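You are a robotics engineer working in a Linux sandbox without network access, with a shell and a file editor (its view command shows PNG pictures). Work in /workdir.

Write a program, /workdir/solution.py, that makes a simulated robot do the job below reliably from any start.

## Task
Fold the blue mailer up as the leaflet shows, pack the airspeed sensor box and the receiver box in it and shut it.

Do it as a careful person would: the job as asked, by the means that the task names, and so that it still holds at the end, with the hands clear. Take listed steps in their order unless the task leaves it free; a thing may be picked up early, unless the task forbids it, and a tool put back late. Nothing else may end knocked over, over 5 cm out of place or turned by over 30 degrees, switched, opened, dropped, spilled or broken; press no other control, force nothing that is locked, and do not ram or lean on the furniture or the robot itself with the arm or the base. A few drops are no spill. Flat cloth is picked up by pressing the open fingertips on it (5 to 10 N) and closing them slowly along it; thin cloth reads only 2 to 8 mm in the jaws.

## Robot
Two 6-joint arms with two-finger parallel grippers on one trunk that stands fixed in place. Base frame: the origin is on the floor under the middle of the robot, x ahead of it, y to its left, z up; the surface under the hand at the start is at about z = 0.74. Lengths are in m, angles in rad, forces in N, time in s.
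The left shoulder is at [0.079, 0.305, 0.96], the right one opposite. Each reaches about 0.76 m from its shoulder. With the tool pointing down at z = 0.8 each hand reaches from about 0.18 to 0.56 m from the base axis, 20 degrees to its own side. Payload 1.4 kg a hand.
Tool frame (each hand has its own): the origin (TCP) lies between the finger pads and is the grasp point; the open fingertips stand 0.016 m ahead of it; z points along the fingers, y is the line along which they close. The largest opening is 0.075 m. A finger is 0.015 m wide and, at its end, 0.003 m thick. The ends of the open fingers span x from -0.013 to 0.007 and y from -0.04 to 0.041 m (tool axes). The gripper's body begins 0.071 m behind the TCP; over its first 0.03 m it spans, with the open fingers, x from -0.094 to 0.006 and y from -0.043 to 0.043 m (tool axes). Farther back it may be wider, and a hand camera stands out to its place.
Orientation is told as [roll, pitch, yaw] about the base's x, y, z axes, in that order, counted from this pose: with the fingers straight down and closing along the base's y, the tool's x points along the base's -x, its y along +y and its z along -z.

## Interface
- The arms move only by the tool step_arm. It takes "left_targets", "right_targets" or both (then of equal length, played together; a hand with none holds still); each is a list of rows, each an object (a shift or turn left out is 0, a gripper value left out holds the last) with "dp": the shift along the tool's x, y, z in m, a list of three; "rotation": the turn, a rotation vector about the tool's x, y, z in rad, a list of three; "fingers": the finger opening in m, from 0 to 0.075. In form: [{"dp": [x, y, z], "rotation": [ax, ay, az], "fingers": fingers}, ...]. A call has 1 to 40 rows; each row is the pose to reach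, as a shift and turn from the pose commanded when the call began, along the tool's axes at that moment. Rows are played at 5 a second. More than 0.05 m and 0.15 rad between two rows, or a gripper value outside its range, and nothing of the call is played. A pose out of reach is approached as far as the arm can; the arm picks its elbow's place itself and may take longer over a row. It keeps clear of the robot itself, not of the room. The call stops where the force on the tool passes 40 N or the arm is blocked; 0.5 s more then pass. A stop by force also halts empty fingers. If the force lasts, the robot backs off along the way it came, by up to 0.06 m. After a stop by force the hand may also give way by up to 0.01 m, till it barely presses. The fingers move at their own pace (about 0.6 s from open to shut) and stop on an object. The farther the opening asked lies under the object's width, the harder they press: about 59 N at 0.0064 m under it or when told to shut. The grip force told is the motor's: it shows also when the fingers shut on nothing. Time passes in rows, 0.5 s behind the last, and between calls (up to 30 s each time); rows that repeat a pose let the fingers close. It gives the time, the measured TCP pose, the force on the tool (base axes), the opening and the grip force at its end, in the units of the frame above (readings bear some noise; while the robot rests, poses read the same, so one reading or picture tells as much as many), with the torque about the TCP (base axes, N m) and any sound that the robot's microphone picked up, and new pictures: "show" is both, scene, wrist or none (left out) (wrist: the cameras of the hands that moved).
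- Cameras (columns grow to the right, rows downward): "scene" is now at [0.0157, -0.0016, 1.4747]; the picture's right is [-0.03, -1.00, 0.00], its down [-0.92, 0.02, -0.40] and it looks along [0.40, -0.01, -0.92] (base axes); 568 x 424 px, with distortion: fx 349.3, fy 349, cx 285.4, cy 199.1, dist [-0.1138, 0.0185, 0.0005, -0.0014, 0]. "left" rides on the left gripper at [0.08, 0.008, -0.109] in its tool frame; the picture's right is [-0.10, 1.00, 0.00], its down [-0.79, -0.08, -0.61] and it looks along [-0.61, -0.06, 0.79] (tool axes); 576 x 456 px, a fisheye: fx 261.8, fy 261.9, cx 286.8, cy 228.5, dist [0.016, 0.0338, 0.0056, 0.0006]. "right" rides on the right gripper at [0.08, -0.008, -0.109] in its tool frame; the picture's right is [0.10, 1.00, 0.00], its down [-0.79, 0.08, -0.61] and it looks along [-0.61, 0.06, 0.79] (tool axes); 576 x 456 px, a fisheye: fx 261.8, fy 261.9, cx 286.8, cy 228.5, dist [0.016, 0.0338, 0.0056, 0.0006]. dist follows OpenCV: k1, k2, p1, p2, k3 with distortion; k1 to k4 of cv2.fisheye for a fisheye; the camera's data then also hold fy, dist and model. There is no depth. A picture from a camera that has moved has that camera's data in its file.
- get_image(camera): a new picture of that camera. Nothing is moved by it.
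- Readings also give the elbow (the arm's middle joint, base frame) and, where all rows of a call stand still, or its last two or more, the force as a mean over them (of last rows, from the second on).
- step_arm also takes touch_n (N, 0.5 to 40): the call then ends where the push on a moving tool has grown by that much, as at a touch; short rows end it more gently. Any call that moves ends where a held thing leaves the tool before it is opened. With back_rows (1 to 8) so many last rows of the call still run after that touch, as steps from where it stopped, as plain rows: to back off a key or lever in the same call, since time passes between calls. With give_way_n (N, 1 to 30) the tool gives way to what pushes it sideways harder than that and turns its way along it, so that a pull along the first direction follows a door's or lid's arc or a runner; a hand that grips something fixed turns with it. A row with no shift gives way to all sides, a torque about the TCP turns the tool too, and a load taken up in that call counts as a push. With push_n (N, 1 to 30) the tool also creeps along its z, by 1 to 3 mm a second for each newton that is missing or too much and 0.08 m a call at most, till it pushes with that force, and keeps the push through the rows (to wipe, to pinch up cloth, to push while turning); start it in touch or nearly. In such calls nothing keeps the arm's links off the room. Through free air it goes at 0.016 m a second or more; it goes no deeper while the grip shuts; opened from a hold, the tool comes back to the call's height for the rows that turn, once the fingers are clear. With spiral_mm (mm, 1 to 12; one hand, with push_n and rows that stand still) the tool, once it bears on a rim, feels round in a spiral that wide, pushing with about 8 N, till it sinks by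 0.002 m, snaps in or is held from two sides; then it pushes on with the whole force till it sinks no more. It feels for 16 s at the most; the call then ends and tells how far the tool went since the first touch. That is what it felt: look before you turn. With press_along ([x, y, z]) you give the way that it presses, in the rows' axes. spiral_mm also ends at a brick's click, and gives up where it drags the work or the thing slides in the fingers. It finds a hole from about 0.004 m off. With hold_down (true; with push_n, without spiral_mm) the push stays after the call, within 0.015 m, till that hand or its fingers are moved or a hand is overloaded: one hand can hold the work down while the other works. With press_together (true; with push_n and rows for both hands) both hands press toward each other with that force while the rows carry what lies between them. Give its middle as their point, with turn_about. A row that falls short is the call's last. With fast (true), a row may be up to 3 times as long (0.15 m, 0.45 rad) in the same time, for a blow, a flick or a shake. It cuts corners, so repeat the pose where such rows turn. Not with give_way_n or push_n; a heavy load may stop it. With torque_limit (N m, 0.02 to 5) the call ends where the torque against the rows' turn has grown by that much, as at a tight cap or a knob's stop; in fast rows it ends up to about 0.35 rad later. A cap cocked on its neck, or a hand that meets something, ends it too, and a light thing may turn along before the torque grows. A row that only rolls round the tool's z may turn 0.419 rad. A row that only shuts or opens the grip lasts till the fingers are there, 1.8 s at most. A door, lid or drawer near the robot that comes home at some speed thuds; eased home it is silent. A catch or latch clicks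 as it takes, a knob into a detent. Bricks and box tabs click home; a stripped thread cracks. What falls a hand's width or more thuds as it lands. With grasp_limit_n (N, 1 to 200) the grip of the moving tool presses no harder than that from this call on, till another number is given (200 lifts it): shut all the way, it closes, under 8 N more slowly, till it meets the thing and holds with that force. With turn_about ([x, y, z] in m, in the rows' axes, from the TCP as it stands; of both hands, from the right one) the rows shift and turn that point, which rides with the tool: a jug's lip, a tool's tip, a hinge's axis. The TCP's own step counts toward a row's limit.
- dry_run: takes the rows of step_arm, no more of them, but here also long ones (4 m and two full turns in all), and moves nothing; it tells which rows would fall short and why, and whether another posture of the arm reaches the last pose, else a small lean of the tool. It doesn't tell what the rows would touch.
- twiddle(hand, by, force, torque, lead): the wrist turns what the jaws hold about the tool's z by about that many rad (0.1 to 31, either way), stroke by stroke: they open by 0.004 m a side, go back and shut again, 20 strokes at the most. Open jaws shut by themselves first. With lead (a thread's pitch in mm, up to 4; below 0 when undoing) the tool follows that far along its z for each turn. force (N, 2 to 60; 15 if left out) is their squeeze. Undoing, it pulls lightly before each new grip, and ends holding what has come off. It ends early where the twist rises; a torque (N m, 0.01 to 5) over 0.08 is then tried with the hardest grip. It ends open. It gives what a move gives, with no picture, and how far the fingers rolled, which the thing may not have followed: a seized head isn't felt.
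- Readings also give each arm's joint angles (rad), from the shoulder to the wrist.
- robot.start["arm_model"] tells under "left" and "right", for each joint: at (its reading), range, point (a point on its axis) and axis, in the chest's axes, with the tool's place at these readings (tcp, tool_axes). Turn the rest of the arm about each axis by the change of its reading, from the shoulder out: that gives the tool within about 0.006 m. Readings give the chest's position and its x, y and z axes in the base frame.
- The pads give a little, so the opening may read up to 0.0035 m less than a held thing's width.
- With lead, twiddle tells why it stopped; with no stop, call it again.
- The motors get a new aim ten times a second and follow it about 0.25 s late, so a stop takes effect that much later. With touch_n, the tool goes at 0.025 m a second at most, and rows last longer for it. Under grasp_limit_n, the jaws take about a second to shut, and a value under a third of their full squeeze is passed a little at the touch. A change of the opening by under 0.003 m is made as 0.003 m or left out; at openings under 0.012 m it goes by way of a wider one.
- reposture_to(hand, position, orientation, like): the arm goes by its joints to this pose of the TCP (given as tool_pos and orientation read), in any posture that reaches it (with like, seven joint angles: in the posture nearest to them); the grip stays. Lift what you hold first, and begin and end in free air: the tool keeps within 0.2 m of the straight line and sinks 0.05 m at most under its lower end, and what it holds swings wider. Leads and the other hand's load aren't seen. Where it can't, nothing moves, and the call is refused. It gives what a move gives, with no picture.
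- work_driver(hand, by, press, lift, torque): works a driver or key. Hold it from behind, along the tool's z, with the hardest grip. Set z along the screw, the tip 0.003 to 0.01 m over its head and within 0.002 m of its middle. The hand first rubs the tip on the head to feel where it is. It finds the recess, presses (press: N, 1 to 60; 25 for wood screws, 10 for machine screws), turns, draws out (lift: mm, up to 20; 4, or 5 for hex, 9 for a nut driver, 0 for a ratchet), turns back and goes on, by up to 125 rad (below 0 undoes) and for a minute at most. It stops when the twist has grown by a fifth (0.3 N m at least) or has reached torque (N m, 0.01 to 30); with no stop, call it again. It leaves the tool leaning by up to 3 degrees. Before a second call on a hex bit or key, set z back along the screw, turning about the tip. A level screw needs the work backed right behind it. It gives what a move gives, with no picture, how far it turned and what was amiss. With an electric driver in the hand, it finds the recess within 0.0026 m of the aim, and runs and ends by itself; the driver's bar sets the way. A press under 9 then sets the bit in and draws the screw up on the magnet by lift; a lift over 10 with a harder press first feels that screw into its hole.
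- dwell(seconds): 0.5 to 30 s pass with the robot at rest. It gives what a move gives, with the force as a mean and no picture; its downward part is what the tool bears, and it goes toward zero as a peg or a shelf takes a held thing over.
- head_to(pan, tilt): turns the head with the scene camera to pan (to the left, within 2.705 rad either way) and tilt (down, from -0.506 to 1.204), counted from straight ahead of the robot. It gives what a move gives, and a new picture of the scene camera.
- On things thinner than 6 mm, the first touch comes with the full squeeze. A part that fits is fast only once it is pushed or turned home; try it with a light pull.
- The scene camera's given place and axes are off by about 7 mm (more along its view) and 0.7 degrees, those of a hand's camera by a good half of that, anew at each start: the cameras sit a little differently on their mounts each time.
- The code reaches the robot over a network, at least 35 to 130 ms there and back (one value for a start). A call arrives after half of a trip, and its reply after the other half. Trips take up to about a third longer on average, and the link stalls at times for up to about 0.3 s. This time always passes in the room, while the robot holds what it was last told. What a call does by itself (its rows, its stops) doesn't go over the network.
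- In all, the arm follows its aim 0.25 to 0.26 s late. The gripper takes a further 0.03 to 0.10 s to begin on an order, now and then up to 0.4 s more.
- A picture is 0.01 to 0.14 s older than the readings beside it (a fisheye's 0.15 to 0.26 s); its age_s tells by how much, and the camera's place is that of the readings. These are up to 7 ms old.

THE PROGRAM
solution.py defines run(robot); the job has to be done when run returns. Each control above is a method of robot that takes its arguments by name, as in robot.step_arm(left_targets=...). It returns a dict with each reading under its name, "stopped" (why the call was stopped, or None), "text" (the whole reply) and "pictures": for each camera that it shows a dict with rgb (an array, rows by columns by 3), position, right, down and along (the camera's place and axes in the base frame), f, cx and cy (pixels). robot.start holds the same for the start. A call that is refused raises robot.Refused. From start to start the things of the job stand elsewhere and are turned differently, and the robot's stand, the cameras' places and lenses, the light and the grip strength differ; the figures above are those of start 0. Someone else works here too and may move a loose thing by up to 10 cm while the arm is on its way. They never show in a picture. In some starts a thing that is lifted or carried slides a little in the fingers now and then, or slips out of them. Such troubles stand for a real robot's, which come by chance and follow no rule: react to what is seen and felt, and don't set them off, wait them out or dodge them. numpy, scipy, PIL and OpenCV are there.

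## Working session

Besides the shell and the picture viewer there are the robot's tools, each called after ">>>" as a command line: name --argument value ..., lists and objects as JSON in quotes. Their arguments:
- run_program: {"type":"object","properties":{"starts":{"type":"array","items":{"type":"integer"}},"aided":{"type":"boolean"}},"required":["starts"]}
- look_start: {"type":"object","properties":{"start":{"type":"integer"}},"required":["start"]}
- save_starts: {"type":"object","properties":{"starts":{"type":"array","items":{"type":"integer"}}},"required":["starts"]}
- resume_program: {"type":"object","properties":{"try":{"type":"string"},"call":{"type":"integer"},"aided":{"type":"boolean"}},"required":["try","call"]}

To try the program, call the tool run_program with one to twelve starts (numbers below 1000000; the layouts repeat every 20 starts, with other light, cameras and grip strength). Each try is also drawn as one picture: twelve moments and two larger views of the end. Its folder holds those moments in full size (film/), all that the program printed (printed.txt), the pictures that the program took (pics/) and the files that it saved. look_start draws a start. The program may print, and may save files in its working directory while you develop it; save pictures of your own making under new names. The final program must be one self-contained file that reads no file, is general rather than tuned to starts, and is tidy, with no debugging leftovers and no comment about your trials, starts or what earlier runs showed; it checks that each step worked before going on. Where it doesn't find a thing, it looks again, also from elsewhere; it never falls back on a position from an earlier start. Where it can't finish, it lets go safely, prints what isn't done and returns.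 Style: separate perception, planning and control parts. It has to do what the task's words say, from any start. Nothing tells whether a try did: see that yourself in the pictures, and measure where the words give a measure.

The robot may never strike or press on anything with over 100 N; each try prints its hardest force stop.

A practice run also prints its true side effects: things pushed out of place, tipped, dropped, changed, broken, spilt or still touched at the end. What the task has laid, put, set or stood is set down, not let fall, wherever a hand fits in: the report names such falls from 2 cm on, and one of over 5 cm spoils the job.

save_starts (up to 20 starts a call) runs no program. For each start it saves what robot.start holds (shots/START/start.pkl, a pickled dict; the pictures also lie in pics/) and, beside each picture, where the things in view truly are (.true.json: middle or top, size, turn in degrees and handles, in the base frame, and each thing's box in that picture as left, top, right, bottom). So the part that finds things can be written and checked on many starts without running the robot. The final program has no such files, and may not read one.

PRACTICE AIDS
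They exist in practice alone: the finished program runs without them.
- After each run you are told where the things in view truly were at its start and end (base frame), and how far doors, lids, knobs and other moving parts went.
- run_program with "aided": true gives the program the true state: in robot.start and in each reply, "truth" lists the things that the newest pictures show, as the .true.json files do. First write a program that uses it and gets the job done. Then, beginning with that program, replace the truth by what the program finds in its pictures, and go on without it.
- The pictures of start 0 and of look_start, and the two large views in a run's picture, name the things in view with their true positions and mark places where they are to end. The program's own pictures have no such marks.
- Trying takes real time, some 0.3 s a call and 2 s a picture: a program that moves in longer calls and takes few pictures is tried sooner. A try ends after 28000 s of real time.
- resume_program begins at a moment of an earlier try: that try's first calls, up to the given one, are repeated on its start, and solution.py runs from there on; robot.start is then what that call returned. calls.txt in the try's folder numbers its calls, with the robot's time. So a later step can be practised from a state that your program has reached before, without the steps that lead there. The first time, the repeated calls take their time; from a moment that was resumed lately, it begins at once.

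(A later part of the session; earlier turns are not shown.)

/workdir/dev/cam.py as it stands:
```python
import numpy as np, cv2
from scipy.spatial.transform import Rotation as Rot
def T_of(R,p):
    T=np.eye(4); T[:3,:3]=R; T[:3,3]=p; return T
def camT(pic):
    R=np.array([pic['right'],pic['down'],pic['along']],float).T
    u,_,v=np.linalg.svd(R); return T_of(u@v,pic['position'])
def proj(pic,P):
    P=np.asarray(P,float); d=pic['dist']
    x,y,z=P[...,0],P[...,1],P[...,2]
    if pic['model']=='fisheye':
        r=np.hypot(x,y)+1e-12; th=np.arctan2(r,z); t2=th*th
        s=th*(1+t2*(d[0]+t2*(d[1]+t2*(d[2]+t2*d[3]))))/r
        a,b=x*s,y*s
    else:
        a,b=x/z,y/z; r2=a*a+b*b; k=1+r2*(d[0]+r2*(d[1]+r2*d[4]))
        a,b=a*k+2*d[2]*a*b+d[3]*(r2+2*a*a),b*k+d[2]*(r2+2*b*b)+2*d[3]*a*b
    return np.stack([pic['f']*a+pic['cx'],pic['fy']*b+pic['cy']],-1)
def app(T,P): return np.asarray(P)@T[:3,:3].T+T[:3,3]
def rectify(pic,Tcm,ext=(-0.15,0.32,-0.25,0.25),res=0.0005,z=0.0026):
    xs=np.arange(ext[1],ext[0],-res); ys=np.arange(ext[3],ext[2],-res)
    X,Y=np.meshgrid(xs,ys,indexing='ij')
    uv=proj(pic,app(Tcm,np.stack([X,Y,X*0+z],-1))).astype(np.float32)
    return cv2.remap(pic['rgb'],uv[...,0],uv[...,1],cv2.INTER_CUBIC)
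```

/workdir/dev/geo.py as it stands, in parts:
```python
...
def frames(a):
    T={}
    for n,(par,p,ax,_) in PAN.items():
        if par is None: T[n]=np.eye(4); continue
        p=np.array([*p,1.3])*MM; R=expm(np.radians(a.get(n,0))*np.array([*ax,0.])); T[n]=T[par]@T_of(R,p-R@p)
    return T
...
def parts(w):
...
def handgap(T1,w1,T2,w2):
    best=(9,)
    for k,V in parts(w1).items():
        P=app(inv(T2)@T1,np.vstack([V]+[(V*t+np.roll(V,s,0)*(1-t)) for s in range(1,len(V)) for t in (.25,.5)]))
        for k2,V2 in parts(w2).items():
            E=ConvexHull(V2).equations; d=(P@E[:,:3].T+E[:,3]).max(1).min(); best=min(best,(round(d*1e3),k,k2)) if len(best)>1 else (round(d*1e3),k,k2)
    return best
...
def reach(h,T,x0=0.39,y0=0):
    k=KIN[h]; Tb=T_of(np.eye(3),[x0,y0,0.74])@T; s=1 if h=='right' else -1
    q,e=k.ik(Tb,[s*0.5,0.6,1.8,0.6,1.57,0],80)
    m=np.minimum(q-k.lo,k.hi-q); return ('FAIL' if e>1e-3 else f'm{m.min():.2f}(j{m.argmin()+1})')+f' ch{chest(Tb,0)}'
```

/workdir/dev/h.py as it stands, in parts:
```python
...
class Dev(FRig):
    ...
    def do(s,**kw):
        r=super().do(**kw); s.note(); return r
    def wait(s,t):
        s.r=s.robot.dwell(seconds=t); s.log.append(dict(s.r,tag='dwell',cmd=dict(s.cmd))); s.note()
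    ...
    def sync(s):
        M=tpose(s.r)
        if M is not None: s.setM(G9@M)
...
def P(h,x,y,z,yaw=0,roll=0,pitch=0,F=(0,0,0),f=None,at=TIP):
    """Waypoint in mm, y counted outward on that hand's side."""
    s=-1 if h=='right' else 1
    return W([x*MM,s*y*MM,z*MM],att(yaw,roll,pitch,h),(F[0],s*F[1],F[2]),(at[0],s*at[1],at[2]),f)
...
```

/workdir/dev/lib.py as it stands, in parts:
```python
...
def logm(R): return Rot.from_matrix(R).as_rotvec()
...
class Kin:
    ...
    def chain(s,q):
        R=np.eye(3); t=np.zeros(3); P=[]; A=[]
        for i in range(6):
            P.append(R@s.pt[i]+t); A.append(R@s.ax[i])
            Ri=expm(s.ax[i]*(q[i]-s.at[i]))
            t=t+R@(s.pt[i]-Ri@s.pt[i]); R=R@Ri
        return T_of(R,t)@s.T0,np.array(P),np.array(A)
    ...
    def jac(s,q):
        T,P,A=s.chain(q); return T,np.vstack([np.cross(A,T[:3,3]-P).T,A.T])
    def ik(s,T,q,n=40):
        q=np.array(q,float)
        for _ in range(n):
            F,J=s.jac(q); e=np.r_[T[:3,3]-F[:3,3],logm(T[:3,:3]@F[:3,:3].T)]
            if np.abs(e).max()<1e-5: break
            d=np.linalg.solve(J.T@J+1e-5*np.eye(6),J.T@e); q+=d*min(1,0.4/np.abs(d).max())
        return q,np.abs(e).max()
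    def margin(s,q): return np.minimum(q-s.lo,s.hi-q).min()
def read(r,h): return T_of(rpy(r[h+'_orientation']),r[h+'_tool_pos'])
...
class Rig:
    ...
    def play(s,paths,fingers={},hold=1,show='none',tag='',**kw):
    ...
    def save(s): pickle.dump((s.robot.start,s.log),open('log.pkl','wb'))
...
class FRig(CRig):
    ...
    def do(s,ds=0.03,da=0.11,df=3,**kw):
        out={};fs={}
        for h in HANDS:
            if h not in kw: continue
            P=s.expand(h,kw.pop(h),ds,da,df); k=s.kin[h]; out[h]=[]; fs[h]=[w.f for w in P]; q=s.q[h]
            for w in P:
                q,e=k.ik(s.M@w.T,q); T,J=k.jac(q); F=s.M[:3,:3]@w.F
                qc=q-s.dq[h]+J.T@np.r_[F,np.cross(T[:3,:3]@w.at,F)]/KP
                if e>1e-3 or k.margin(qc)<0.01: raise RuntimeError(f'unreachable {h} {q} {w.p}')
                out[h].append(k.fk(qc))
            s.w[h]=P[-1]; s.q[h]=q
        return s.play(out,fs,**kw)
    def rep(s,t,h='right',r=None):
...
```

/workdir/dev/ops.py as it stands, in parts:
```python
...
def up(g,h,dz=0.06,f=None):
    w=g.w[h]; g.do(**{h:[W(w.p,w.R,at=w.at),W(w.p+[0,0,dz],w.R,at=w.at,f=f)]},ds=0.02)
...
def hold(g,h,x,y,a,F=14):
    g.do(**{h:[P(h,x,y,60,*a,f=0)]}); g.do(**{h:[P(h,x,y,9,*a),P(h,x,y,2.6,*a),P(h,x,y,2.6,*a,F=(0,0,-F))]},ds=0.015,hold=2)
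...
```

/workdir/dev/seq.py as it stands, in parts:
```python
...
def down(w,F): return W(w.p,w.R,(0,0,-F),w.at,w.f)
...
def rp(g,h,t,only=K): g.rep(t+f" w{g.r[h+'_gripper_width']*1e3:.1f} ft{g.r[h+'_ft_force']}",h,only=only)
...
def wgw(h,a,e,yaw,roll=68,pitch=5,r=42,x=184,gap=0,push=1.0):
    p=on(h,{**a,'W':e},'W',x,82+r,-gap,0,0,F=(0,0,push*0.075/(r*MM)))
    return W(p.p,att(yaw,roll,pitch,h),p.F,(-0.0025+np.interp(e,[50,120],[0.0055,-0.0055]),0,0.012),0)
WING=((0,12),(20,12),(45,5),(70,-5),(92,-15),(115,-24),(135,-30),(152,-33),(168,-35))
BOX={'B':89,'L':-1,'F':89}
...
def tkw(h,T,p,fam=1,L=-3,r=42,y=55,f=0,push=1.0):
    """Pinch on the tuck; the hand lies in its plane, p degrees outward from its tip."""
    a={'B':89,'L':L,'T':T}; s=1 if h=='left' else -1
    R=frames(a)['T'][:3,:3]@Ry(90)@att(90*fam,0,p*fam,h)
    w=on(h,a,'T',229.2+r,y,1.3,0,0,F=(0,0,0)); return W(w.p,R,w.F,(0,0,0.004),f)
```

```bash
cd /workdir; cat > tmp/t1.py <<'E'
import sys; sys.path.insert(0,'/workdir/dev')
from seq import *
print(KIN['left'].lo,KIN['left'].hi,KIN['right'].lo,KIN['right'].hi)
L=pickle.load(open('runs/071_start9/log.pkl','rb'))[1]
seen={}
for r in L:
    for t in r.get('truth',[]):
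        if 'now' in t: seen[t['name']]=(t['shut_open'],t['now'])
for k,v in seen.items(): print(k,v)
h='left'
for p in (25,40,55,70):
  for L_ in (-3,-12):
    print('p',p,'L',L_,[ (T,chk(h,tkw(h,T,p,L=L_,y=45),{**BOX,'L':L_,'T':T,'lW':98},0.41)) for T in (0,50,80,95,110)])
for x,y,a in ((5,42,(90,-10,22)),(-8,42,(90,-16,25)),(-8,35,(90,-16,30))):
    print(x,y,a,chk('right',P('right',x,y,2.6,*a),{**BOX,'T':90},0.41))
E
python tmp/t1.py
```

```text
[-2.5831 -1.5359  0.0349 -1.5359  0.0349 -2.0595] [3.0194 2.0595 3.0543 1.5359 3.1067 2.0595] [-2.5831 -1.5359  0.0349 -1.5359  0.0349 -2.0595] [3.0194 2.0595 3.0543 1.5359 3.1067 2.0595]
blue mailer left lid wing ([90.0, 0.0], 99.8)
blue mailer right inner wall ([90.0, 0.0], 98.4)
blue mailer right outer wall ([90.0, 0.0], 89.6)
blue mailer right wall top ([90.0, 0.0], 80.9)
blue mailer back wall ([90.0, 0.0], 88.9)
blue mailer front wall ([90.0, 0.0], 89.4)
blue mailer left wall top ([90.0, 0.0], 82.3)
blue mailer lid ([90.0, 0.0], -1.6)
blue mailer right lid wing ([90.0, 0.0], 1.7)
blue mailer left outer wall ([90.0, 0.0], 89.6)
blue mailer left inner wall ([90.0, 0.0], 97.0)
blue mailer left front ear ([90.0, 0.0], 89.5)
blue mailer tuck flap ([90.0, 0.0], -1.5)
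blue mailer right back ear ([90.0, 0.0], 89.5)
p 25 L -3 [(0, 'm-0.03(j4) ch299 fin-/T:-1 fin+/T:-1'), (50, 'm0.94(j3) ch184 fin+/T:-1 fin-/T:-1'), (80, 'm0.45(j4) ch61 fin-/T:-1 fin+/T:-1'), (95, 'm-0.16(j4) ch0 fin-/T:-1 fin+/T:-1'), (110, 'm-0.61(j4) ch0 fin-/T:-1 fin+/T:-1')]
p 25 L -12 [(0, 'FAIL ch331 fin-/T:-1 fin+/T:-1'), (50, 'm0.98(j6) ch224 fin+/T:-1 fin-/T:-1'), (80, 'm0.65(j3) ch109 fin+/T:-1 fin-/T:-1'), (95, 'm0.21(j4) ch28 fin+/T:-1 fin-/T:-1'), (110, 'm-0.33(j4) ch2 fin+/T:-1 fin-/T:-1')]
p 40 L -3 [(0, 'm0.34(j4) ch293 fin-/T:-1 fin+/T:-1'), (50, 'm0.81(j3) ch183 fin+/T:-1 fin-/T:-1'), (80, 'm0.32(j4) ch59 fin+/T:-1 fin-/T:-1'), (95, 'm-0.23(j4) ch7 fin-/T:-1 fin+/T:-1 fin-/lW:7'), (110, 'm-0.63(j4) ch15 fin+/T:-1 fin-/T:-1 fin-/lW:2 fin+/lW:5')]
p 40 L -12 [(0, 'FAIL ch323 fin-/T:-1 fin+/T:-1'), (50, 'm0.92(j6) ch224 fin+/T:-1 fin-/T:-1'), (80, 'm0.56(j3) ch107 fin+/T:-1 fin-/T:-1'), (95, 'm0.11(j4) ch43 fin+/T:-1 fin-/T:-1 fin-/lW:7'), (110, 'm-0.37(j4) ch23 fin-/T:-1 fin+/T:-1 fin-/lW:2 fin+/lW:5')]
p 55 L -3 [(0, 'm0.62(j5) ch286 fin+/T:-1 fin-/T:-1'), (50, 'm0.73(j3) ch184 fin-/T:-1 fin+/T:-1'), (80, 'm0.24(j4) ch77 fin+/T:-1 fin-/T:-1'), (95, 'm-0.23(j4) ch45 fin-/T:-1 fin+/T:-1 fin-/lW:5'), (110, 'm-0.58(j4) ch53 fin-/lW:-5 fin+/T:-1 fin-/T:-1 fin+/lW:4 root-/lW:7')]
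p 55 L -12 [(0, 'm0.27(j4) ch308 fin+/T:-1 fin-/T:-1'), (50, 'm0.87(j5) ch224 fin+/T:-1 fin-/T:-1'), (80, 'm0.54(j3) ch120 fin+/T:-1 fin-/T:-1'), (95, 'm0.07(j4) ch73 fin-/T:-1 fin+/T:-1 fin-/lW:5'), (110, 'm-0.34(j4) ch62 fin-/lW:-5 fin-/T:-1 fin+/T:-1 fin+/lW:4 root-/lW:7')]
p 70 L -3 [(0, 'm0.38(j5) ch279 fin-/T:-1 fin+/T:-1'), (50, 'm0.60(j5) ch186 fin-/T:-1 fin+/T:-1'), (80, 'm0.19(j4) ch115 fin+/T:-1 fin-/T:-1'), (95, 'm-0.77(j5) ch98 fin-/T:-1 fin+/T:-1 fin-/lW:4'), (110, 'm-0.75(j5) ch105 fin-/lW:-7 fin+/T:-1 fin-/T:-1 fin+/lW:4')]
p 70 L -12 [(0, 'm0.34(j5) ch297 fin+/T:-1 fin-/T:-1'), (50, 'm0.55(j5) ch224 fin+/T:-1 fin-/T:-1'), (80, 'm0.45(j4) ch148 fin+/T:-1 fin-/T:-1'), (95, 'm0.08(j4) ch123 fin-/T:-1 fin+/T:-1 fin-/lW:4'), (110, 'm-0.74(j5) ch116 fin-/lW:-7 fin-/T:-1 fin+/T:-1 fin+/lW:4')]
5 42 (90, -10, 22) m1.12(j6) ch178 motor/T:-5 fin+/base:6 body/F:7 root+/rI:7 root+/rP:7
-8 42 (90, -16, 25) m0.98(j3) ch148 body/F:-1 root+/rI:0 root+/rP:0 root+/F:2 body/rI:2
-8 35 (90, -16, 30) m0.94(j3) ch149 body/F:-4 root+/rP:1 root+/rI:1 body/rI:1 body/rP:1
```

```bash
cd /workdir; cat dev/opt.py; cat > tmp/t2.py <<'E'
import sys; sys.path.insert(0,'/workdir/dev')
from seq import *
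import itertools
HULL={}
def eqs(w):
    if w not in HULL: HULL[w]={k:ConvexHull(V).equations for k,V in parts(w).items()}
    return HULL[w]
def cloud(a,names):
    Fr=frames(a); return np.vstack([app(Fr[n],GRID[n][::3]) for n in names])
C=np.vstack([cloud({**BOX,'lW':100,'T':50},['F','B','L','T','lW','lI','lP','rI','rP'])]+[cloud({**BOX,'rW':e},['rW']) for e in (100,130,165)])
def dist(T,w=0):
    Q=app(inv(T),C); return min(((Q@E[:,:3].T+E[:,3]).max(1).min()-0.0013,k) for k,E in eqs(w).items())
res=[]
for x,y,yaw,roll,pitch in itertools.product((-25,-15,-5,5),(15,25,35,45),(20,45,70,90),(-15,-8,0,8),(10,20,30,38)):
    w=P('left',x,y,2.6,yaw,roll,pitch); res.append((*dist(w.T),(x,y,yaw,roll,pitch)))
res.sort(reverse=True)
for d,k,p in res[:14]:
    w=P('left',p[0],p[1],2.6,*p[2:])
    print(round(d*1e3),k,p,reach('left',w.T,0.41),[handgap(w.T,0,wgw('right',BOX,e,yy).T,0) for e,yy in WING[5::3]])
E
python tmp/t2.py
```

```text
from h import *
from functools import lru_cache
from scipy.optimize import minimize
@lru_cache(None)
def hulls(w):
    o=[]
    for k,V in parts(w).items():
        E=np.unique(ConvexHull(V).equations.round(6),axis=0)
        S=np.unique(np.vstack([V]+[(V*t+np.roll(V,s,0)*(1-t)) for s in range(1,len(V)) for t in (.25,.5)]).round(3),axis=0)
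        o.append((k,V,E,S[::3]))
    return o
def cloud(a,drop=()):
    Fr=frames(a); return np.vstack([app(Fr[n],GRID[n])[::2] for n in PAN if n not in drop and (n=='base' or app(Fr[n],GRID[n])[:,2].max()>0.004)])
def score(h,w,C,x0,y0,other=None,finw=2.5,detail=False):
    T=w.T; Q=app(inv(T),C); Tb=T_of(np.eye(3),[x0,y0,0.74])@T; v={}
    for k,V,E,S in hulls(w.f or 0):
        if k.startswith('tip'): continue
        fin=k.startswith('fin'); d=(Q@E[:,:3].T+E[:,3]).max(1).min()-0.0013
        v[k]=min(d,app(T,V)[:,2].min())*1e3*(finw if fin else 1)+(6 if fin else 0)
        Pb=app(Tb,S); v['ch'+k]=np.hypot(np.maximum(Pb[:,0]-0.17,0),np.maximum(np.abs(Pb[:,2]-0.868)-0.028,0)).min()*1e3-10
        if other is not None: v['o'+k]=(app(inv(T),other)@E[:,:3].T+E[:,3]).max(1).min()*1e3-10
    k=KIN[h]; s=1 if h=='right' else -1; q,e=k.ik(Tb,[s*0.5,0.6,1.8,0.6,1.57,0],30); m=np.minimum(q-k.lo,k.hi-q)
    v[f'j{m.argmin()+1}']=m.min()*80-e*1000
    if detail: return ' '.join(f'{k}:{d:.0f}' for k,d in sorted(v.items(),key=lambda t:t[1])[:3])
    return -np.log(np.exp(-np.array(list(v.values()))/3).sum())*3
def handpts(w): return np.vstack([app(w.T,S) for k,V,E,S in hulls(w.f or 0)])
def best(h,p,states,x0=0.39,y0=0,other=None,f=0,at=TIP,seeds=((0,30,0),(45,30,0),(-45,30,0),(90,0,30),(-90,0,-20),(0,10,30)),n=3,drop=()):
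    C=np.vstack([cloud(a,drop) for a in states]); O=None if other is None else np.vstack([handpts(o) for o in other]); res=[]
    for s in seeds:
        r=minimize(lambda x:-score(h,P(h,*p,*x,f=f,at=at),C,x0,y0,O),s,method='Nelder-Mead',options=dict(initial_simplex=np.vstack([s,s+15*np.eye(3)]),xatol=2,fatol=0.3,maxfev=90))
        res.append((r.fun,r.x))
    out=[]
    for fv,x in sorted(res,key=lambda t:t[0]):
        if any(np.abs(x-o).max()<15 for o in out): continue
        out.append(x); print('   ',p,x.round(0),score(h,P(h,*p,*x,f=f,at=at),C,x0,y0,O,detail=True))
        if len(out)>=n: break
    return out[0]
6 body (-5, 15, 90, -15, 10) m1.20(j4) ch154 [(5, 'body', 'tip-'), (9, 'body', 'fin-')]
5 body (-5, 25, 90, -15, 10) m1.22(j4) ch154 [(10, 'body', 'tip+'), (14, 'body', 'fin-')]
5 body (-5, 35, 90, -15, 10) m1.21(j6) ch154 [(17, 'body', 'tip+'), (18, 'body', 'tip-')]
5 body (-25, 35, 90, 0, 10) m0.92(j4) ch172 [(21, 'body', 'tip+'), (14, 'body', 'fin+')]
5 body (-5, 35, 90, -8, 10) m1.07(j4) ch175 [(19, 'root+', 'tip+'), (10, 'body', 'fin-')]
5 root- (-5, 35, 70, -15, 10) m1.15(j4) ch145 [(16, 'body', 'tip+'), (8, 'body', 'tip+')]
4 root- (-5, 45, 70, -15, 10) m1.17(j4) ch145 [(24, 'body', 'tip+'), (14, 'body', 'tip+')]
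4 body (-15, 35, 90, -8, 10) m1.09(j4) ch165 [(15, 'body', 'tip+'), (17, 'body', 'fin+')]
4 body (-15, 15, 90, -8, 20) m1.20(j6) ch163 [(15, 'body', 'tip+'), (14, 'body', 'fin-')]
4 body (-15, 25, 90, -8, 10) m1.07(j4) ch165 [(9, 'body', 'tip+'), (11, 'body', 'fin-')]
4 body (-15, 15, 90, -8, 10) m1.05(j4) ch165 [(2, 'body', 'tip+'), (5, 'body', 'fin-')]
4 root- (-15, 35, 70, -8, 10) m1.06(j4) ch146 [(21, 'root+', 'tip+'), (9, 'body', 'tip+')]
4 body (5, 35, 90, -15, 10) m1.19(j6) ch164 [(16, 'body', 'tip+'), (13, 'body', 'fin+')]
3 body (-15, 25, 90, -8, 20) m1.18(j6) ch163 [(22, 'body', 'tip+'), (21, 'body', 'fin+')]
```

```bash
cd /workdir; cat > solution.py <<'E'
import sys; sys.path.insert(0,'/workdir/dev')
from seq import *
def run(robot):
    g=Dev(robot,'071',158); h='right'; o='left'; k=('B','L','T','lW','rW','F'); a={'B':88.5,'L':-1}
    try:
        up(g,h,0.12); g.do(right=[P(h,-40,200,140,30,30,15)])
        g.do(left=[P(o,-40,120,130,60,10,15),P(o,-12,38,100,90,-8,12)]); g.sync()
        hold(g,o,-10,35,(90,-8,12),F=20); g.sync(); rp(g,o,'hold',k)
        w=wgw(h,a,0,12,gap=14,push=0)
        g.do(right=[P(h,10,190,130,10,60,5),W(w.p+[0,-0.05,0],w.R,at=w.at),w])
        g.do(right=[wgw(h,a,e,y) for e,y in WING[1:-1]+((161,-34),)]); rp(g,h,'161',k)
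        g.wait(15); rp(g,h,'held',k)
        g.do(right=[wgw(h,a,135,-30,push=.5),wgw(h,a,105,-20,push=0.2),wgw(h,a,80,-10,push=0),P(h,-10,150,130,0,60,5),P(h,-30,230,170,0,40,5)]); rp(g,h,'off',k)
        up(g,o,0.1); g.do(left=[P(o,-40,120,170,60,0,25)],show='scene'); g.sync(); rp(g,o,'free',k)
        h='left'
        w=tkw(h,0,52,L=-1,y=48,f=0.04); 
        g.do(left=[P(h,0,170,260,90,0,45,f=0.04),W(w.p-0.06*w.R[:,2],w.R,at=w.at,f=0.04),w],show='both'); rp(g,h,'at',k)
        g.do(left=[tkw(h,0,52,L=-1,y=48)],hold=4); rp(g,h,'pinch',k)
        for T,L in ((20,-3),(45,-5),(70,-8),(88,-9)):
            g.do(left=[down(tkw(h,T,52,L=L,y=48),4)]); rp(g,h,str(T),k)
        g.wait(10); rp(g,h,'held',k)
        g.do(left=[down(tkw(h,55,52,L=-2,y=48),1)]); rp(g,h,'back',k)
        g.do(left=[tkw(h,55,52,L=-2,y=48,f=0.04)],hold=3); w=g.w[h]
        g.do(left=[W(w.p-0.06*w.R[:,2],w.R,at=w.at,f=0.04)],show='both'); rp(g,h,'rest',k)
    finally: g.save()
E
python dev/mock.py
```

```text
Traceback (most recent call last):
  File "/workdir/dev/mock.py", line 31, in <module>
    with contextlib.redirect_stdout(io.StringIO()): runpy.run_path('/workdir/solution.py')['run'](m)
                                                    ~~~~~~~~~~~~~~~~~~~~~~~~~~~~~~~~~~~~~~~~~~~~~^^^
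  File "/workdir/solution.py", line 10, in run
    g.do(right=[P(h,10,190,130,10,60,5),W(w.p+[0,-0.05,0],w.R,at=w.at),w])
    ~~~~^^^^^^^^^^^^^^^^^^^^^^^^^^^^^^^^^^^^^^^^^^^^^^^^^^^^^^^^^^^^^^^^^^
  File "/workdir/dev/h.py", line 39, in do
    r=super().do(**kw); s.note(); return r
  File "/workdir/dev/lib.py", line 158, in do
    if e>1e-3 or k.margin(qc)<0.01: raise RuntimeError(f'unreachable {h} {q} {w.p}')
                                    ^^^^^^^^^^^^^^^^^^^^^^^^^^^^^^^^^^^^^^^^^^^^^^^^
RuntimeError: unreachable right [-0.0545  1.1654  0.8517  1.5275  0.4691 -0.4852] [ 0.0531 -0.1794  0.1287]
```

>>> resume_program --try "071_start9" --call 158 --aided true

```text
start 9: the program crashed; ended at 559 s after 5 calls; force stops 0; side effects: spares is still touched; picture: runs/072_start9/film.png
truly, at the start (base frame, m): blue mailer middle [0.315, -0.036, 0.741], turned -68.0 degrees; airspeed sensor box middle [0.467, 0.218, 0.749], turned -48.0 degrees; blue mailer inside top [0.319, -0.035, 0.743], turned -68.0 degrees; receiver box middle [0.572, -0.236, 0.749], turned -75.0 degrees; carbon tube middle [0.367, 0.462, 0.759], turned 0.0 degrees; spruce stringer middle [0.367, 0.422, 0.758], turned 0.0 degrees; leading edge strip middle [0.367, 0.375, 0.765], turned 0.0 degrees; battery pack middle [0.357, -0.465, 0.75], turned -86.0 degrees; strip holder middle [0.367, 0.38, 0.75], turned -90.0 degrees; trailing edge strip middle [0.367, 0.312, 0.76], turned 0.0 degrees; clamp bar middle [0.337, -0.615, 0.746], turned -90.0 degrees; autopilot middle [0.462, -0.465, 0.748], turned -180.0 degrees; satellite antenna middle [0.552, -0.465, 0.773], turned -90.0 degrees; peg strip middle [0.337, -0.765, 0.749], turned -90.0 degrees; blue mailer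 right inner wall middle [0.387, -0.217, 0.741], turned to 0.0 degrees (shut 90.0, open 0.0); antenna holder middle [0.552, -0.465, 0.75], turned -90.0 degrees
truly, at the end (base frame, m): blue mailer middle [0.41, -0.001, 0.741], turned -89.0 degrees; airspeed sensor box middle [0.49, 0.224, 0.749], turned -59.0 degrees; blue mailer inside top [0.414, -0.001, 0.743], turned -89.0 degrees; receiver box middle [0.577, -0.218, 0.749], turned -75.0 degrees; blue mailer left inner wall middle [0.408, 0.086, 0.774], turned to 97.0 degrees (shut 90.0, open 0.0); blue mailer left outer wall middle [0.408, 0.093, 0.773], turned to 89.6 degrees (shut 90.0, open 0.0); blue mailer front wall middle [0.354, -0.002, 0.773], turned to 89.4 degrees (shut 90.0, open 0.0); blue mailer left wall top middle [0.408, 0.09, 0.805], turned to 82.3 degrees (shut 90.0, open 0.0); blue mailer back wall middle [0.467, 0.001, 0.773], turned to 89.1 degrees (shut 90.0, open 0.0); blue mailer left lid wing middle [0.445, 0.078, 0.861], turned to 99.8 degrees (shut 90.0, open 0.0); blue mailer right inner wall middle [0.412, -0.087, 0.775], turned to 98.4 degrees (shut 90.0, open 0.0); blue mailer lid middle [0.47, 0.001, 0.859], turned to -1.5 degrees (shut 90.0, open 0.0); blue mailer right outer wall middle [0.413, -0.094, 0.773], turned to 89.6 degrees (shut 90.0, open 0.0); blue mailer right back ear middle [0.444, -0.09, 0.772], turned to 89.5 degrees (shut 90.0, open 0.0); blue mailer right wall top middle [0.412, -0.091, 0.805], turned to 80.9 degrees (shut 90.0, open 0.0); blue mailer right lid wing middle [0.472, -0.104, 0.86], turned to 1.7 degrees (shut 90.0, open 0.0)
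truly, parts that move: blue mailer right inner wall turns from 90 (shut) to 0 (open) degrees: 0 at the start, 0 to 98.4 on the way, 98.4 at the end; blue mailer left wall top turns from 90 (shut) to 0 (open) degrees: 82.2 at the start, 82.2 to 82.3 on the way, 82.3 at the end; blue mailer right outer wall turns from 90 (shut) to 0 (open) degrees: 89.6 at the start, 89.6 to 89.6 on the way, 89.6 at the end; blue mailer left inner wall turns from 90 (shut) to 0 (open) degrees: 97 at the start, 97 to 97 on the way, 97 at the end; blue mailer left outer wall turns from 90 (shut) to 0 (open) degrees: 89.8 at the start, 89.6 to 89.8 on the way, 89.6 at the end; blue mailer left front ear turns from 90 (shut) to 0 (open) degrees: 89.5 at the start, 89.5 to 89.5 on the way, 89.5 at the end; blue mailer right wall top turns from 90 (shut) to 0 (open) degrees: 80.9 at the start, 80.9 to 80.9 on the way, 80.9 at the end; blue mailer left back ear turns from 90 (shut) to 0 (open) degrees: 89.5 at the start, 89.5 to 89.5 on the way, 89.5 at the end
163 hold w0.0 ft[-0.8, -0.6, 19.2] err [-2.  -0.4 -0.9] B=89 F=89 L=-1.5 lW=100 rW=1.7 box 0,0,0.0
Traceback (most recent call last):
  File "solution.py", line 10, in run
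    g.do(right=[P(h,10,190,130,10,60,5),W(w.p+[0,-0.05,0],w.R,at=w.at),w])
    ~~~~^^^^^^^^^^^^^^^^^^^^^^^^^^^^^^^^^^^^^^^^^^^^^^^^^^^^^^^^^^^^^^^^^^
  File "/workdir/dev/h.py", line 39, in do
    r=super().do(**kw); s.note(); return r
  File "/workdir/dev/lib.py", line 158, in do
    if e>1e-3 or k.margin(qc)<0.01: raise RuntimeError(f'unreachable {h} {q} {w.p}')
                                    ^^^^^^^^^^^^^^^^^^^^^^^^^^^^^^^^^^^^^^^^^^^^^^^^
RuntimeError: unreachable right [-0.0535  1.176   0.8313  1.5416  0.47   -0.49  ] [ 0.0531 -0.1794  0.1287]
```

```bash
cd /workdir; cat > tmp/t3.py <<'E'
import sys; sys.path.insert(0,'/workdir/dev')
from seq import *
h='right'
for x0 in (0.37,0.41):
  for roll,pitch in ((68,5),(60,5),(68,20),(60,20)):
    print(x0,roll,pitch,[(e,chk(h,wgw(h,BOX,e,y,roll,pitch),{**BOX,'rW':e},x0)) for e,y in WING[::2]])
E
python tmp/t3.py | sed 's/ch[0-9]* //g'
```

```text
0.37 68 5 [(0, 'm0.35(j5) fin+/rW:-0 fin-/rW:0'), (45, 'm0.35(j5) fin+/rW:4 fin-/rW:5'), (92, 'm0.60(j5) fin+/rW:5 fin-/rW:6'), (135, 'm0.47(j3) fin+/rW:7 fin-/rW:7'), (168, 'm0.53(j3) fin+/rW:2 fin-/rW:3 fin+/L:5 fin-/L:6')]
0.37 60 5 [(0, 'm0.49(j5) fin+/rW:-1 fin-/rW:0'), (45, 'm0.50(j5) fin+/rW:4 fin-/rW:4'), (92, 'm0.70(j3) fin+/rW:4 fin-/rW:5'), (135, 'm0.55(j3) fin+/rW:6 fin-/rW:6'), (168, 'm0.60(j3) fin+/rW:1 fin-/rW:2 fin+/L:2 fin-/L:5')]
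0.37 68 20 [(0, 'm0.37(j5) fin+/rW:-3 fin-/rW:-2'), (45, 'm0.45(j5) fin+/rW:2 fin-/rW:3'), (92, 'm0.40(j3) fin+/rW:3 fin-/rW:4'), (135, 'm0.34(j3) fin+/rW:8'), (168, 'm0.42(j4) fin-/rW:5 fin+/rW:5')]
0.37 60 20 [(0, 'm0.50(j5) fin+/rW:-3 fin-/rW:-2'), (45, 'm0.58(j5) fin+/rW:1 fin-/rW:3'), (92, 'm0.46(j3) fin+/rW:2 fin-/rW:3'), (135, 'm0.41(j3) fin+/rW:7 fin-/rW:7'), (168, 'm0.49(j3) fin+/rW:5 fin-/rW:5')]
0.41 68 5 [(0, 'm0.33(j4) fin+/rW:-0 fin-/rW:0'), (45, 'm0.35(j5) fin+/rW:4 fin-/rW:5'), (92, 'm0.58(j5) fin+/rW:5 fin-/rW:6'), (135, 'm0.64(j3) fin+/rW:7 fin-/rW:7'), (168, 'm0.66(j4) fin+/rW:2 fin-/rW:3 fin+/L:5 fin-/L:6')]
0.41 60 5 [(0, 'm0.41(j4) fin+/rW:-1 fin-/rW:0'), (45, 'm0.49(j5) fin+/rW:4 fin-/rW:4'), (92, 'm0.69(j5) fin+/rW:4 fin-/rW:5'), (135, 'm0.72(j3) fin+/rW:6 fin-/rW:6'), (168, 'm0.77(j3) fin+/rW:1 fin-/rW:2 fin+/L:2 fin-/L:5')]
0.41 68 20 [(0, 'm0.36(j5) fin+/rW:-3 fin-/rW:-2'), (45, 'm0.45(j5) fin+/rW:2 fin-/rW:3'), (92, 'm0.56(j3) fin+/rW:3 fin-/rW:4'), (135, 'm0.48(j4) fin+/rW:8'), (168, 'm0.50(j4) fin-/rW:5 fin+/rW:5')]
0.41 60 20 [(0, 'm0.50(j5) fin+/rW:-3 fin-/rW:-2'), (45, 'm0.58(j5) fin+/rW:1 fin-/rW:3'), (92, 'm0.62(j3) fin+/rW:2 fin-/rW:3'), (135, 'm0.56(j3) fin+/rW:7 fin-/rW:7'), (168, 'm0.64(j3) fin+/rW:5 fin-/rW:5')]
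```

```bash
cd /workdir; python - <<'E'
s=open('solution.py').read()
s=s.replace("g=Dev(robot,'071',158)","g=Dev(robot,'072',163)")
a=s.index("        up(g,h,0.12)"); b=s.index("        w=wgw(h,a,0,12,gap")
s=s[:a]+s[b:]
s=s.replace("w=wgw(h,a,0,12,gap=14,push=0)","w=wgw(h,a,0,12,62,gap=14,push=0)").replace("W(w.p+[0,-0.05,0],w.R,at=w.at)","W(w.p+[0,-0.028,0.015],w.R,at=w.at)").replace("P(h,10,190,130,10,60,5)","P(h,10,170,140,10,55,5)").replace("wgw(h,a,e,y) for","wgw(h,a,e,y,65) for")
open('solution.py','w').write(s)
E
python dev/mock.py
```

```text
Traceback (most recent call last):
  File "/workdir/dev/mock.py", line 31, in <module>
    with contextlib.redirect_stdout(io.StringIO()): runpy.run_path('/workdir/solution.py')['run'](m)
                                                    ~~~~~~~~~~~~~~~~~~~~~~~~~~~~~~~~~~~~~~~~~~~~~^^^
  File "/workdir/solution.py", line 7, in run
    g.do(right=[P(h,10,170,140,10,55,5),W(w.p+[0,-0.028,0.015],w.R,at=w.at),w])
    ~~~~^^^^^^^^^^^^^^^^^^^^^^^^^^^^^^^^^^^^^^^^^^^^^^^^^^^^^^^^^^^^^^^^^^^^^^^
  File "/workdir/dev/h.py", line 39, in do
    r=super().do(**kw); s.note(); return r
  File "/workdir/dev/lib.py", line 158, in do
    if e>1e-3 or k.margin(qc)<0.01: raise RuntimeError(f'unreachable {h} {q} {w.p}')
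                                    ^^^^^^^^^^^^^^^^^^^^^^^^^^^^^^^^^^^^^^^^^^^^^^^^
RuntimeError: unreachable right [ 0.0159  1.2433  0.5875  1.5648  0.5043 -0.3344] [ 0.0762 -0.152   0.1431]
```

```bash
cd /workdir; cat > tmp/t4.py <<'E'
import sys; sys.path.insert(0,'/workdir/dev')
from seq import *
print(G9, M9)
st=pickle.load(open('runs/072_start9/states.pkl','rb'))[163]; print(st[3])
for h in HANDS:
    k=KIN[h]; print(h,k.pt,k.ax,k.at,k.T0[:3,3])
E
python tmp/t4.py; python - <<'E'
import pickle,numpy as np
for s in range(20):
    st=pickle.load(open(f'/workdir/shots/{s}/start.pkl','rb')); print(s,st['chest position'],np.round(st['chest axes'],3).tolist(),st['arm_model']['left']['point'][0],st['left_tool_pos'],st['right_tool_pos'])
E
```

```text
[[ 0.9999 -0.0171  0.      0.0003]
 [ 0.0171  0.9999  0.     -0.002 ]
 [ 0.      0.      1.      0.    ]
 [ 0.      0.      0.      1.    ]] [[ 0.9213 -0.3888  0.      0.3162]
 [ 0.3888  0.9213  0.     -0.0327]
 [ 0.      0.      1.      0.74  ]
 [ 0.      0.      0.      1.    ]]
[[ 0.9991 -0.0433  0.      0.4106]
 [ 0.0433  0.9991  0.      0.0044]
 [ 0.      0.      1.      0.74  ]
 [ 0.      0.      0.      1.    ]]
left [[0.06   0.3001 0.9191]
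 [0.0773 0.3101 0.96  ]
 [0.0985 0.3223 1.2229]
 [0.3144 0.4472 1.2603]
 [0.3492 0.4673 1.1867]
 [0.3152 0.448  1.151 ]] [[ 0.      0.     -1.    ]
 [-0.5005  0.8658  0.    ]
 [-0.5005  0.8658  0.    ]
 [-0.5005  0.8658  0.    ]
 [ 0.8657  0.5005  0.0094]
 [-0.0037 -0.0123  0.9999]] [-0.5238  0.0929  1.5691  1.4704  1.5797 -0.5236] [0.2716 0.4496 1.0199]
right [[ 0.0602 -0.2999  0.9191]
 [ 0.0763 -0.3118  0.96  ]
 [ 0.0945 -0.3252  1.223 ]
 [ 0.2956 -0.4737  1.2571]
 [ 0.3277 -0.4974  1.1834]
 [ 0.296  -0.4743  1.1478]] [[ 0.      0.      1.    ]
 [ 0.594   0.8045  0.    ]
 [ 0.594   0.8045  0.    ]
 [ 0.594   0.8045  0.    ]
 [-0.8045  0.594  -0.006 ]
 [-0.0002 -0.0104 -0.9999]] [-0.6363  0.086   1.5893  1.4603  1.5794 -0.6334] [ 0.2519 -0.4755  1.0169]
0 [0.0002, 0.0, 0.9598] [[1.0, 0.0, 0.0], [0.0, 1.0, 0.0], [0.0, 0.0, 1.0]] [0.06, 0.3, -0.0409] [0.3074, 0.3789, 0.9517] [0.1892, -0.5272, 1.0074]
1 [0.0, -0.0001, 0.9598] [[1.0, 0.0, 0.0], [-0.0, 1.0, 0.0], [0.0, 0.0, 1.0]] [0.06, 0.3, -0.0409] [0.3447, 0.5021, 0.9521] [0.2478, -0.4795, 1.0167]
2 [0.0002, 0.0001, 0.96] [[1.0, 0.0, 0.0], [0.0, 1.0, 0.0], [0.0, 0.0, 1.0]] [0.06, 0.3, -0.0409] [0.3166, 0.236, 1.0196] [0.3828, -0.4366, 0.948]
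3 [0.0001, 0.0, 0.9601] [[1.0, 0.0, 0.0], [-0.0, 1.0, 0.0], [0.0, 0.0, 1.0]] [0.06, 0.3, -0.0409] [0.3193, 0.537, 0.9525] [0.2668, -0.4534, 1.0068]
4 [-0.0001, -0.0001, 0.96] [[1.0, 0.0, 0.0], [0.0, 1.0, 0.0], [0.0, 0.0, 1.0]] [0.06, 0.3, -0.0409] [0.3056, 0.2488, 0.9768] [0.3002, -0.4033, 0.9485]
5 [0.0, -0.0001, 0.96] [[1.0, 0.0, 0.0], [0.0, 1.0, 0.0], [0.0, 0.0, 1.0]] [0.06, 0.3, -0.0409] [0.3379, 0.263, 0.9512] [0.2619, -0.0776, 1.0054]
6 [-0.0, 0.0001, 0.9599] [[1.0, 0.0, 0.0], [0.0, 1.0, 0.0], [0.0, 0.0, 1.0]] [0.06, 0.3, -0.0409] [0.2796, 0.4394, 0.951] [0.3203, -0.2269, 0.9729]
7 [0.0002, 0.0, 0.9599] [[1.0, 0.0, 0.0], [0.0, 1.0, 0.0], [0.0, 0.0, 1.0]] [0.06, 0.3, -0.0409] [0.2416, 0.4855, 0.9763] [0.3099, -0.1215, 0.9865]
8 [-0.0, -0.0002, 0.96] [[1.0, 0.0, 0.0], [0.0, 1.0, 0.0], [0.0, 0.0, 1.0]] [0.06, 0.3, -0.0409] [0.3215, 0.5292, 0.9513] [0.2637, -0.4569, 1.0176]
9 [0.0001, 0.0001, 0.96] [[1.0, 0.0, 0.0], [-0.0, 1.0, 0.0], [0.0, 0.0, 1.0]] [0.06, 0.3, -0.0409] [0.2716, 0.4496, 1.0198] [0.2519, -0.4754, 1.0169]
10 [-0.0001, 0.0002, 0.96] [[1.0, 0.0, 0.0], [0.0, 1.0, 0.0], [0.0, 0.0, 1.0]] [0.06, 0.3, -0.0409] [0.2673, 0.0539, 0.9522] [0.2441, -0.483, 0.9789]
11 [-0.0001, -0.0002, 0.96] [[1.0, 0.0, 0.0], [0.0, 1.0, 0.0], [0.0, 0.0, 1.0]] [0.06, 0.3, -0.0409] [0.2977, 0.3995, 0.9718] [0.3666, -0.3167, 0.9511]
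12 [0.0, -0.0001, 0.96] [[1.0, 0.0, 0.0], [0.0, 1.0, 0.0], [0.0, 0.0, 1.0]] [0.06, 0.3, -0.0409] [0.2913, 0.4192, 0.9487] [0.3129, -0.2398, 1.0069]
13 [0.0001, 0.0002, 0.9601] [[1.0, 0.0, 0.0], [0.0, 1.0, 0.0], [0.0, 0.0, 1.0]] [0.06, 0.3, -0.0409] [0.2977, 0.4032, 0.9489] [0.3099, -0.2438, 1.0047]
14 [0.0, 0.0, 0.96] [[1.0, 0.0, 0.0], [-0.0, 1.0, 0.0], [0.0, 0.0, 1.0]] [0.06, 0.3, -0.0409] [0.2859, 0.5686, 0.9525] [0.259, -0.0847, 1.0113]
15 [0.0, 0.0, 0.96] [[1.0, 0.0, 0.0], [0.0, 1.0, 0.0], [0.0, 0.0, 1.0]] [0.06, 0.3, -0.0409] [0.3354, 0.5134, 0.9514] [0.3382, -0.2035, 0.9512]
16 [-0.0001, -0.0, 0.9601] [[1.0, 0.0, 0.0], [-0.0, 1.0, 0.0], [0.0, 0.0, 1.0]] [0.06, 0.3, -0.0409] [0.3205, 0.2321, 0.9757] [0.3601, -0.4813, 0.9509]
17 [-0.0001, -0.0001, 0.9598] [[1.0, 0.0, 0.0], [0.0, 1.0, 0.0], [0.0, 0.0, 1.0]] [0.06, 0.3, -0.0409] [0.3864, 0.429, 0.9462] [0.3397, -0.3466, 0.99]
18 [-0.0, 0.0, 0.9599] [[1.0, 0.0, 0.0], [0.0, 1.0, 0.0], [0.0, 0.0, 1.0]] [0.06, 0.3, -0.0409] [0.2799, 0.4424, 0.979] [0.272, -0.192, 1.0234]
19 [0.0001, -0.0001, 0.96] [[1.0, 0.0, 0.0], [0.0, 1.0, 0.0], [0.0, 0.0, 1.0]] [0.06, 0.3, -0.0409] [0.2974, 0.5602, 0.9528] [0.283, -0.4382, 0.9504]
```

```bash
cd /workdir; python - <<'E'
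s=open('dev/lib.py').read()
s=s.replace("    def margin(s,q)","""    def soft_ik(s,T,at,q,pad=0.1):
        q=np.array(q,float); lo,hi=s.lo+pad,s.hi-pad; lo[2]=0.35; p=app(T,at); w=np.array([1,1,1,.02,.02,.02])
        for _ in range(60):
            F,P,A=s.chain(q); c=app(F,at); J=np.vstack([np.cross(A,c-P).T,A.T])*w[:,None]; e=np.r_[p-c,logm(T[:3,:3]@F[:3,:3].T)]*w
            free=np.ones(6,bool)
            for _ in range(3):
                Jf=J*free; d=np.linalg.solve(Jf.T@Jf+1e-7*np.eye(6),Jf.T@e); stuck=((q<=lo)&(d<0))|((q>=hi)&(d>0))
                if not stuck.any(): break
                free&=~stuck
            n=np.clip(q+d*min(1,0.3/(np.abs(d).max()+1e-12)),lo,hi); step=np.abs(n-q).max(); q=n
            if step<1e-5: break
        return q,np.linalg.norm(e[:3]),np.degrees(np.linalg.norm(e[3:])/0.02)
    def margin(s,q)""",1)
s=s.replace("q,e=k.ik(s.M@w.T,q); T,J=k.jac(q)","q,e,lean=k.soft_ik(s.M@w.T,w.at,q); e=max(e/3,lean/2e4); worst=max(worst,lean); T,J=k.jac(q)").replace("out={};fs={}\n","out={};fs={};worst=0\n").replace("        return s.play(out,fs,**kw)","        if worst>1: print('lean',round(worst))\n        return s.play(out,fs,**kw)")
open('dev/lib.py','w').write(s)
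E
python dev/mock.py
```

```text
mock ok 16 calls 613 s
```

>>> resume_program --try "072_start9" --call 163 --aided true

```text
start 9: the program ran to its end; ended at 615 s after 16 calls; force stops 0; side effects: none; picture: runs/073_start9/film.png
truly, at the start (base frame, m): blue mailer middle [0.315, -0.036, 0.741], turned -68.0 degrees; airspeed sensor box middle [0.467, 0.218, 0.749], turned -48.0 degrees; blue mailer inside top [0.319, -0.035, 0.743], turned -68.0 degrees; receiver box middle [0.572, -0.236, 0.749], turned -75.0 degrees; carbon tube middle [0.367, 0.462, 0.759], turned 0.0 degrees; spruce stringer middle [0.367, 0.422, 0.758], turned 0.0 degrees; leading edge strip middle [0.367, 0.375, 0.765], turned 0.0 degrees; battery pack middle [0.357, -0.465, 0.75], turned -86.0 degrees; strip holder middle [0.367, 0.38, 0.75], turned -90.0 degrees; trailing edge strip middle [0.367, 0.312, 0.76], turned 0.0 degrees; clamp bar middle [0.337, -0.615, 0.746], turned -90.0 degrees; autopilot middle [0.462, -0.465, 0.748], turned -180.0 degrees; satellite antenna middle [0.552, -0.465, 0.773], turned -90.0 degrees; peg strip middle [0.337, -0.765, 0.749], turned -90.0 degrees; blue mailer right inner wall middle [0.387, -0.217, 0.741], turned to 0.0 degrees (shut 90.0, open 0.0); antenna holder middle [0.552, -0.465, 0.75], turned -90.0 degrees
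truly, at the end (base frame, m): blue mailer middle [0.409, -0.001, 0.741], turned -89.0 degrees; airspeed sensor box middle [0.49, 0.224, 0.749], turned -59.0 degrees; blue mailer inside top [0.413, -0.001, 0.743], turned -89.0 degrees; receiver box middle [0.577, -0.218, 0.749], turned -75.0 degrees; blue mailer tuck flap middle [0.445, -0.001, 0.932], turned to 49.3 degrees (shut 90.0, open 0.0); blue mailer left lid wing middle [0.442, 0.077, 0.86], turned to 99.8 degrees (shut 90.0, open 0.0); blue mailer lid middle [0.467, -0.001, 0.859], turned to 0.8 degrees (shut 90.0, open 0.0); blue mailer left wall top middle [0.408, 0.089, 0.805], turned to 82.3 degrees (shut 90.0, open 0.0); blue mailer right lid wing middle [0.445, -0.081, 0.86], turned to 95.8 degrees (shut 90.0, open 0.0); blue mailer left inner wall middle [0.408, 0.085, 0.774], turned to 97.0 degrees (shut 90.0, open 0.0); blue mailer right wall top middle [0.411, -0.092, 0.805], turned to 80.8 degrees (shut 90.0, open 0.0); blue mailer left outer wall middle [0.408, 0.092, 0.773], turned to 89.6 degrees (shut 90.0, open 0.0); blue mailer right outer wall middle [0.411, -0.095, 0.773], turned to 89.6 degrees (shut 90.0, open 0.0); blue mailer right front ear middle [0.379, -0.092, 0.772], turned to 89.5 degrees (shut 90.0, open 0.0); blue mailer right inner wall middle [0.411, -0.088, 0.775], turned to 98.4 degrees (shut 90.0, open 0.0); blue mailer back wall middle [0.466, -0.001, 0.773], turned to 89.3 degrees (shut 90.0, open 0.0)
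truly, parts that move: blue mailer right inner wall turns from 90 (shut) to 0 (open) degrees: 0 at the start, 0 to 98.4 on the way, 98.4 at the end; blue mailer right outer wall turns from 90 (shut) to 0 (open) degrees: 89.6 at the start, 89.6 to 89.6 on the way, 89.6 at the end; blue mailer right front ear turns from 90 (shut) to 0 (open) degrees: 89.5 at the start, 89.5 to 89.5 on the way, 89.5 at the end; blue mailer right wall top turns from 90 (shut) to 0 (open) degrees: 80.9 at the start, 80.8 to 80.9 on the way, 80.8 at the end; blue mailer back wall turns from 90 (shut) to 0 (open) degrees: 88.9 at the start, 88.3 to 89.3 on the way, 89.3 at the end; blue mailer front wall turns from 90 (shut) to 0 (open) degrees: 89.4 at the start, 89.4 to 89.5 on the way, 89.5 at the end; blue mailer left lid wing turns from 90 (shut) to 0 (open) degrees: 99.8 at the start, 99.8 to 99.8 on the way, 99.8 at the end; blue mailer left wall top turns from 90 (shut) to 0 (open) degrees: 82.3 at the start, 82.3 to 82.3 on the way, 82.3 at the end
lean 2
165 161 w0.0 ft[-1.5, -0.1, 1.5] err [ 0.  -2.   1.5] B=88 F=89 L=-5.2 T=-1.5 rW=159 box 0,0,0.0
166 held w0.0 ft[-1.3, -0.5, 0.8] err [ 0.4 -1.8  1.4] B=88 F=89 L=-5.2 T=-1.5 rW=160 box 0,0,0.0
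167 off w0.0 ft[2.3, -0.2, 0.1] err [ 0.2  3.1 -0.4] B=89 F=89 L=-1.5 lW=100 box 0,0,0.0
169 free w0.0 ft[1.0, -0.6, -0.1] err [ 0.8 -2.3  1.5] B=89 F=89 L=-1.5 T=-1.5 lW=100 rW=96 box 0,0,0.0
170 at w40.0 ft[1.3, -0.4, 1.2] err [-0.2  0.1  4.6] B=89 L=-1.5 T=-1.5 lW=100 rW=96 box 0,0,0.0
171 pinch w2.2 ft[0.0, 0.0, 0.1] err [-0.3  0.5  3. ] B=89 T=-0.9 lW=100 rW=96 box -0,0,-0.3
172 20 w2.2 ft[-0.9, 0.3, 5.9] err [-3.1  0.5  3.6] B=89 L=4.4 T=14 lW=100 rW=96 box 1,0,-0.2 tilt3
173 45 w2.2 ft[0.3, -0.3, 4.2] err [ 0.9 -0.5  3.2] B=89 F=90 L=5.5 T=42 lW=100 rW=96 box 1,1,-0.8 tilt8
174 70 w2.2 ft[0.0, 0.1, 5.9] err [ 0.4 -0.5  1.3] B=89 F=90 L=5.5 T=67 lW=100 rW=96 box 1,1,-0.8 tilt10
175 88 w2.2 ft[0.4, 0.5, 3.0] err [ 0.5  0.1 -0.9] B=89 F=90 L=5.3 T=85 lW=100 rW=96 box 1,0,-0.8 tilt11
176 held w2.2 ft[-0.1, -0.1, 3.4] err [ 0.4  0.1 -1. ] B=89 F=90 L=5.0 T=85 lW=100 rW=96 box 1,0,-0.8 tilt11
177 back w2.2 ft[-0.8, 0.8, 0.3] err [ 3.2 -0.2  2.8] B=89 F=90 L=1.4 T=58 lW=100 rW=96 box -0,-1,-0.2 tilt5
179 rest w40.0 ft[1.6, -1.5, -0.1] err [ 3.  -2.7  1.4] B=89 F=89 L=0.8 T=49 lW=100 rW=96 box -1,-1,-0.6
```

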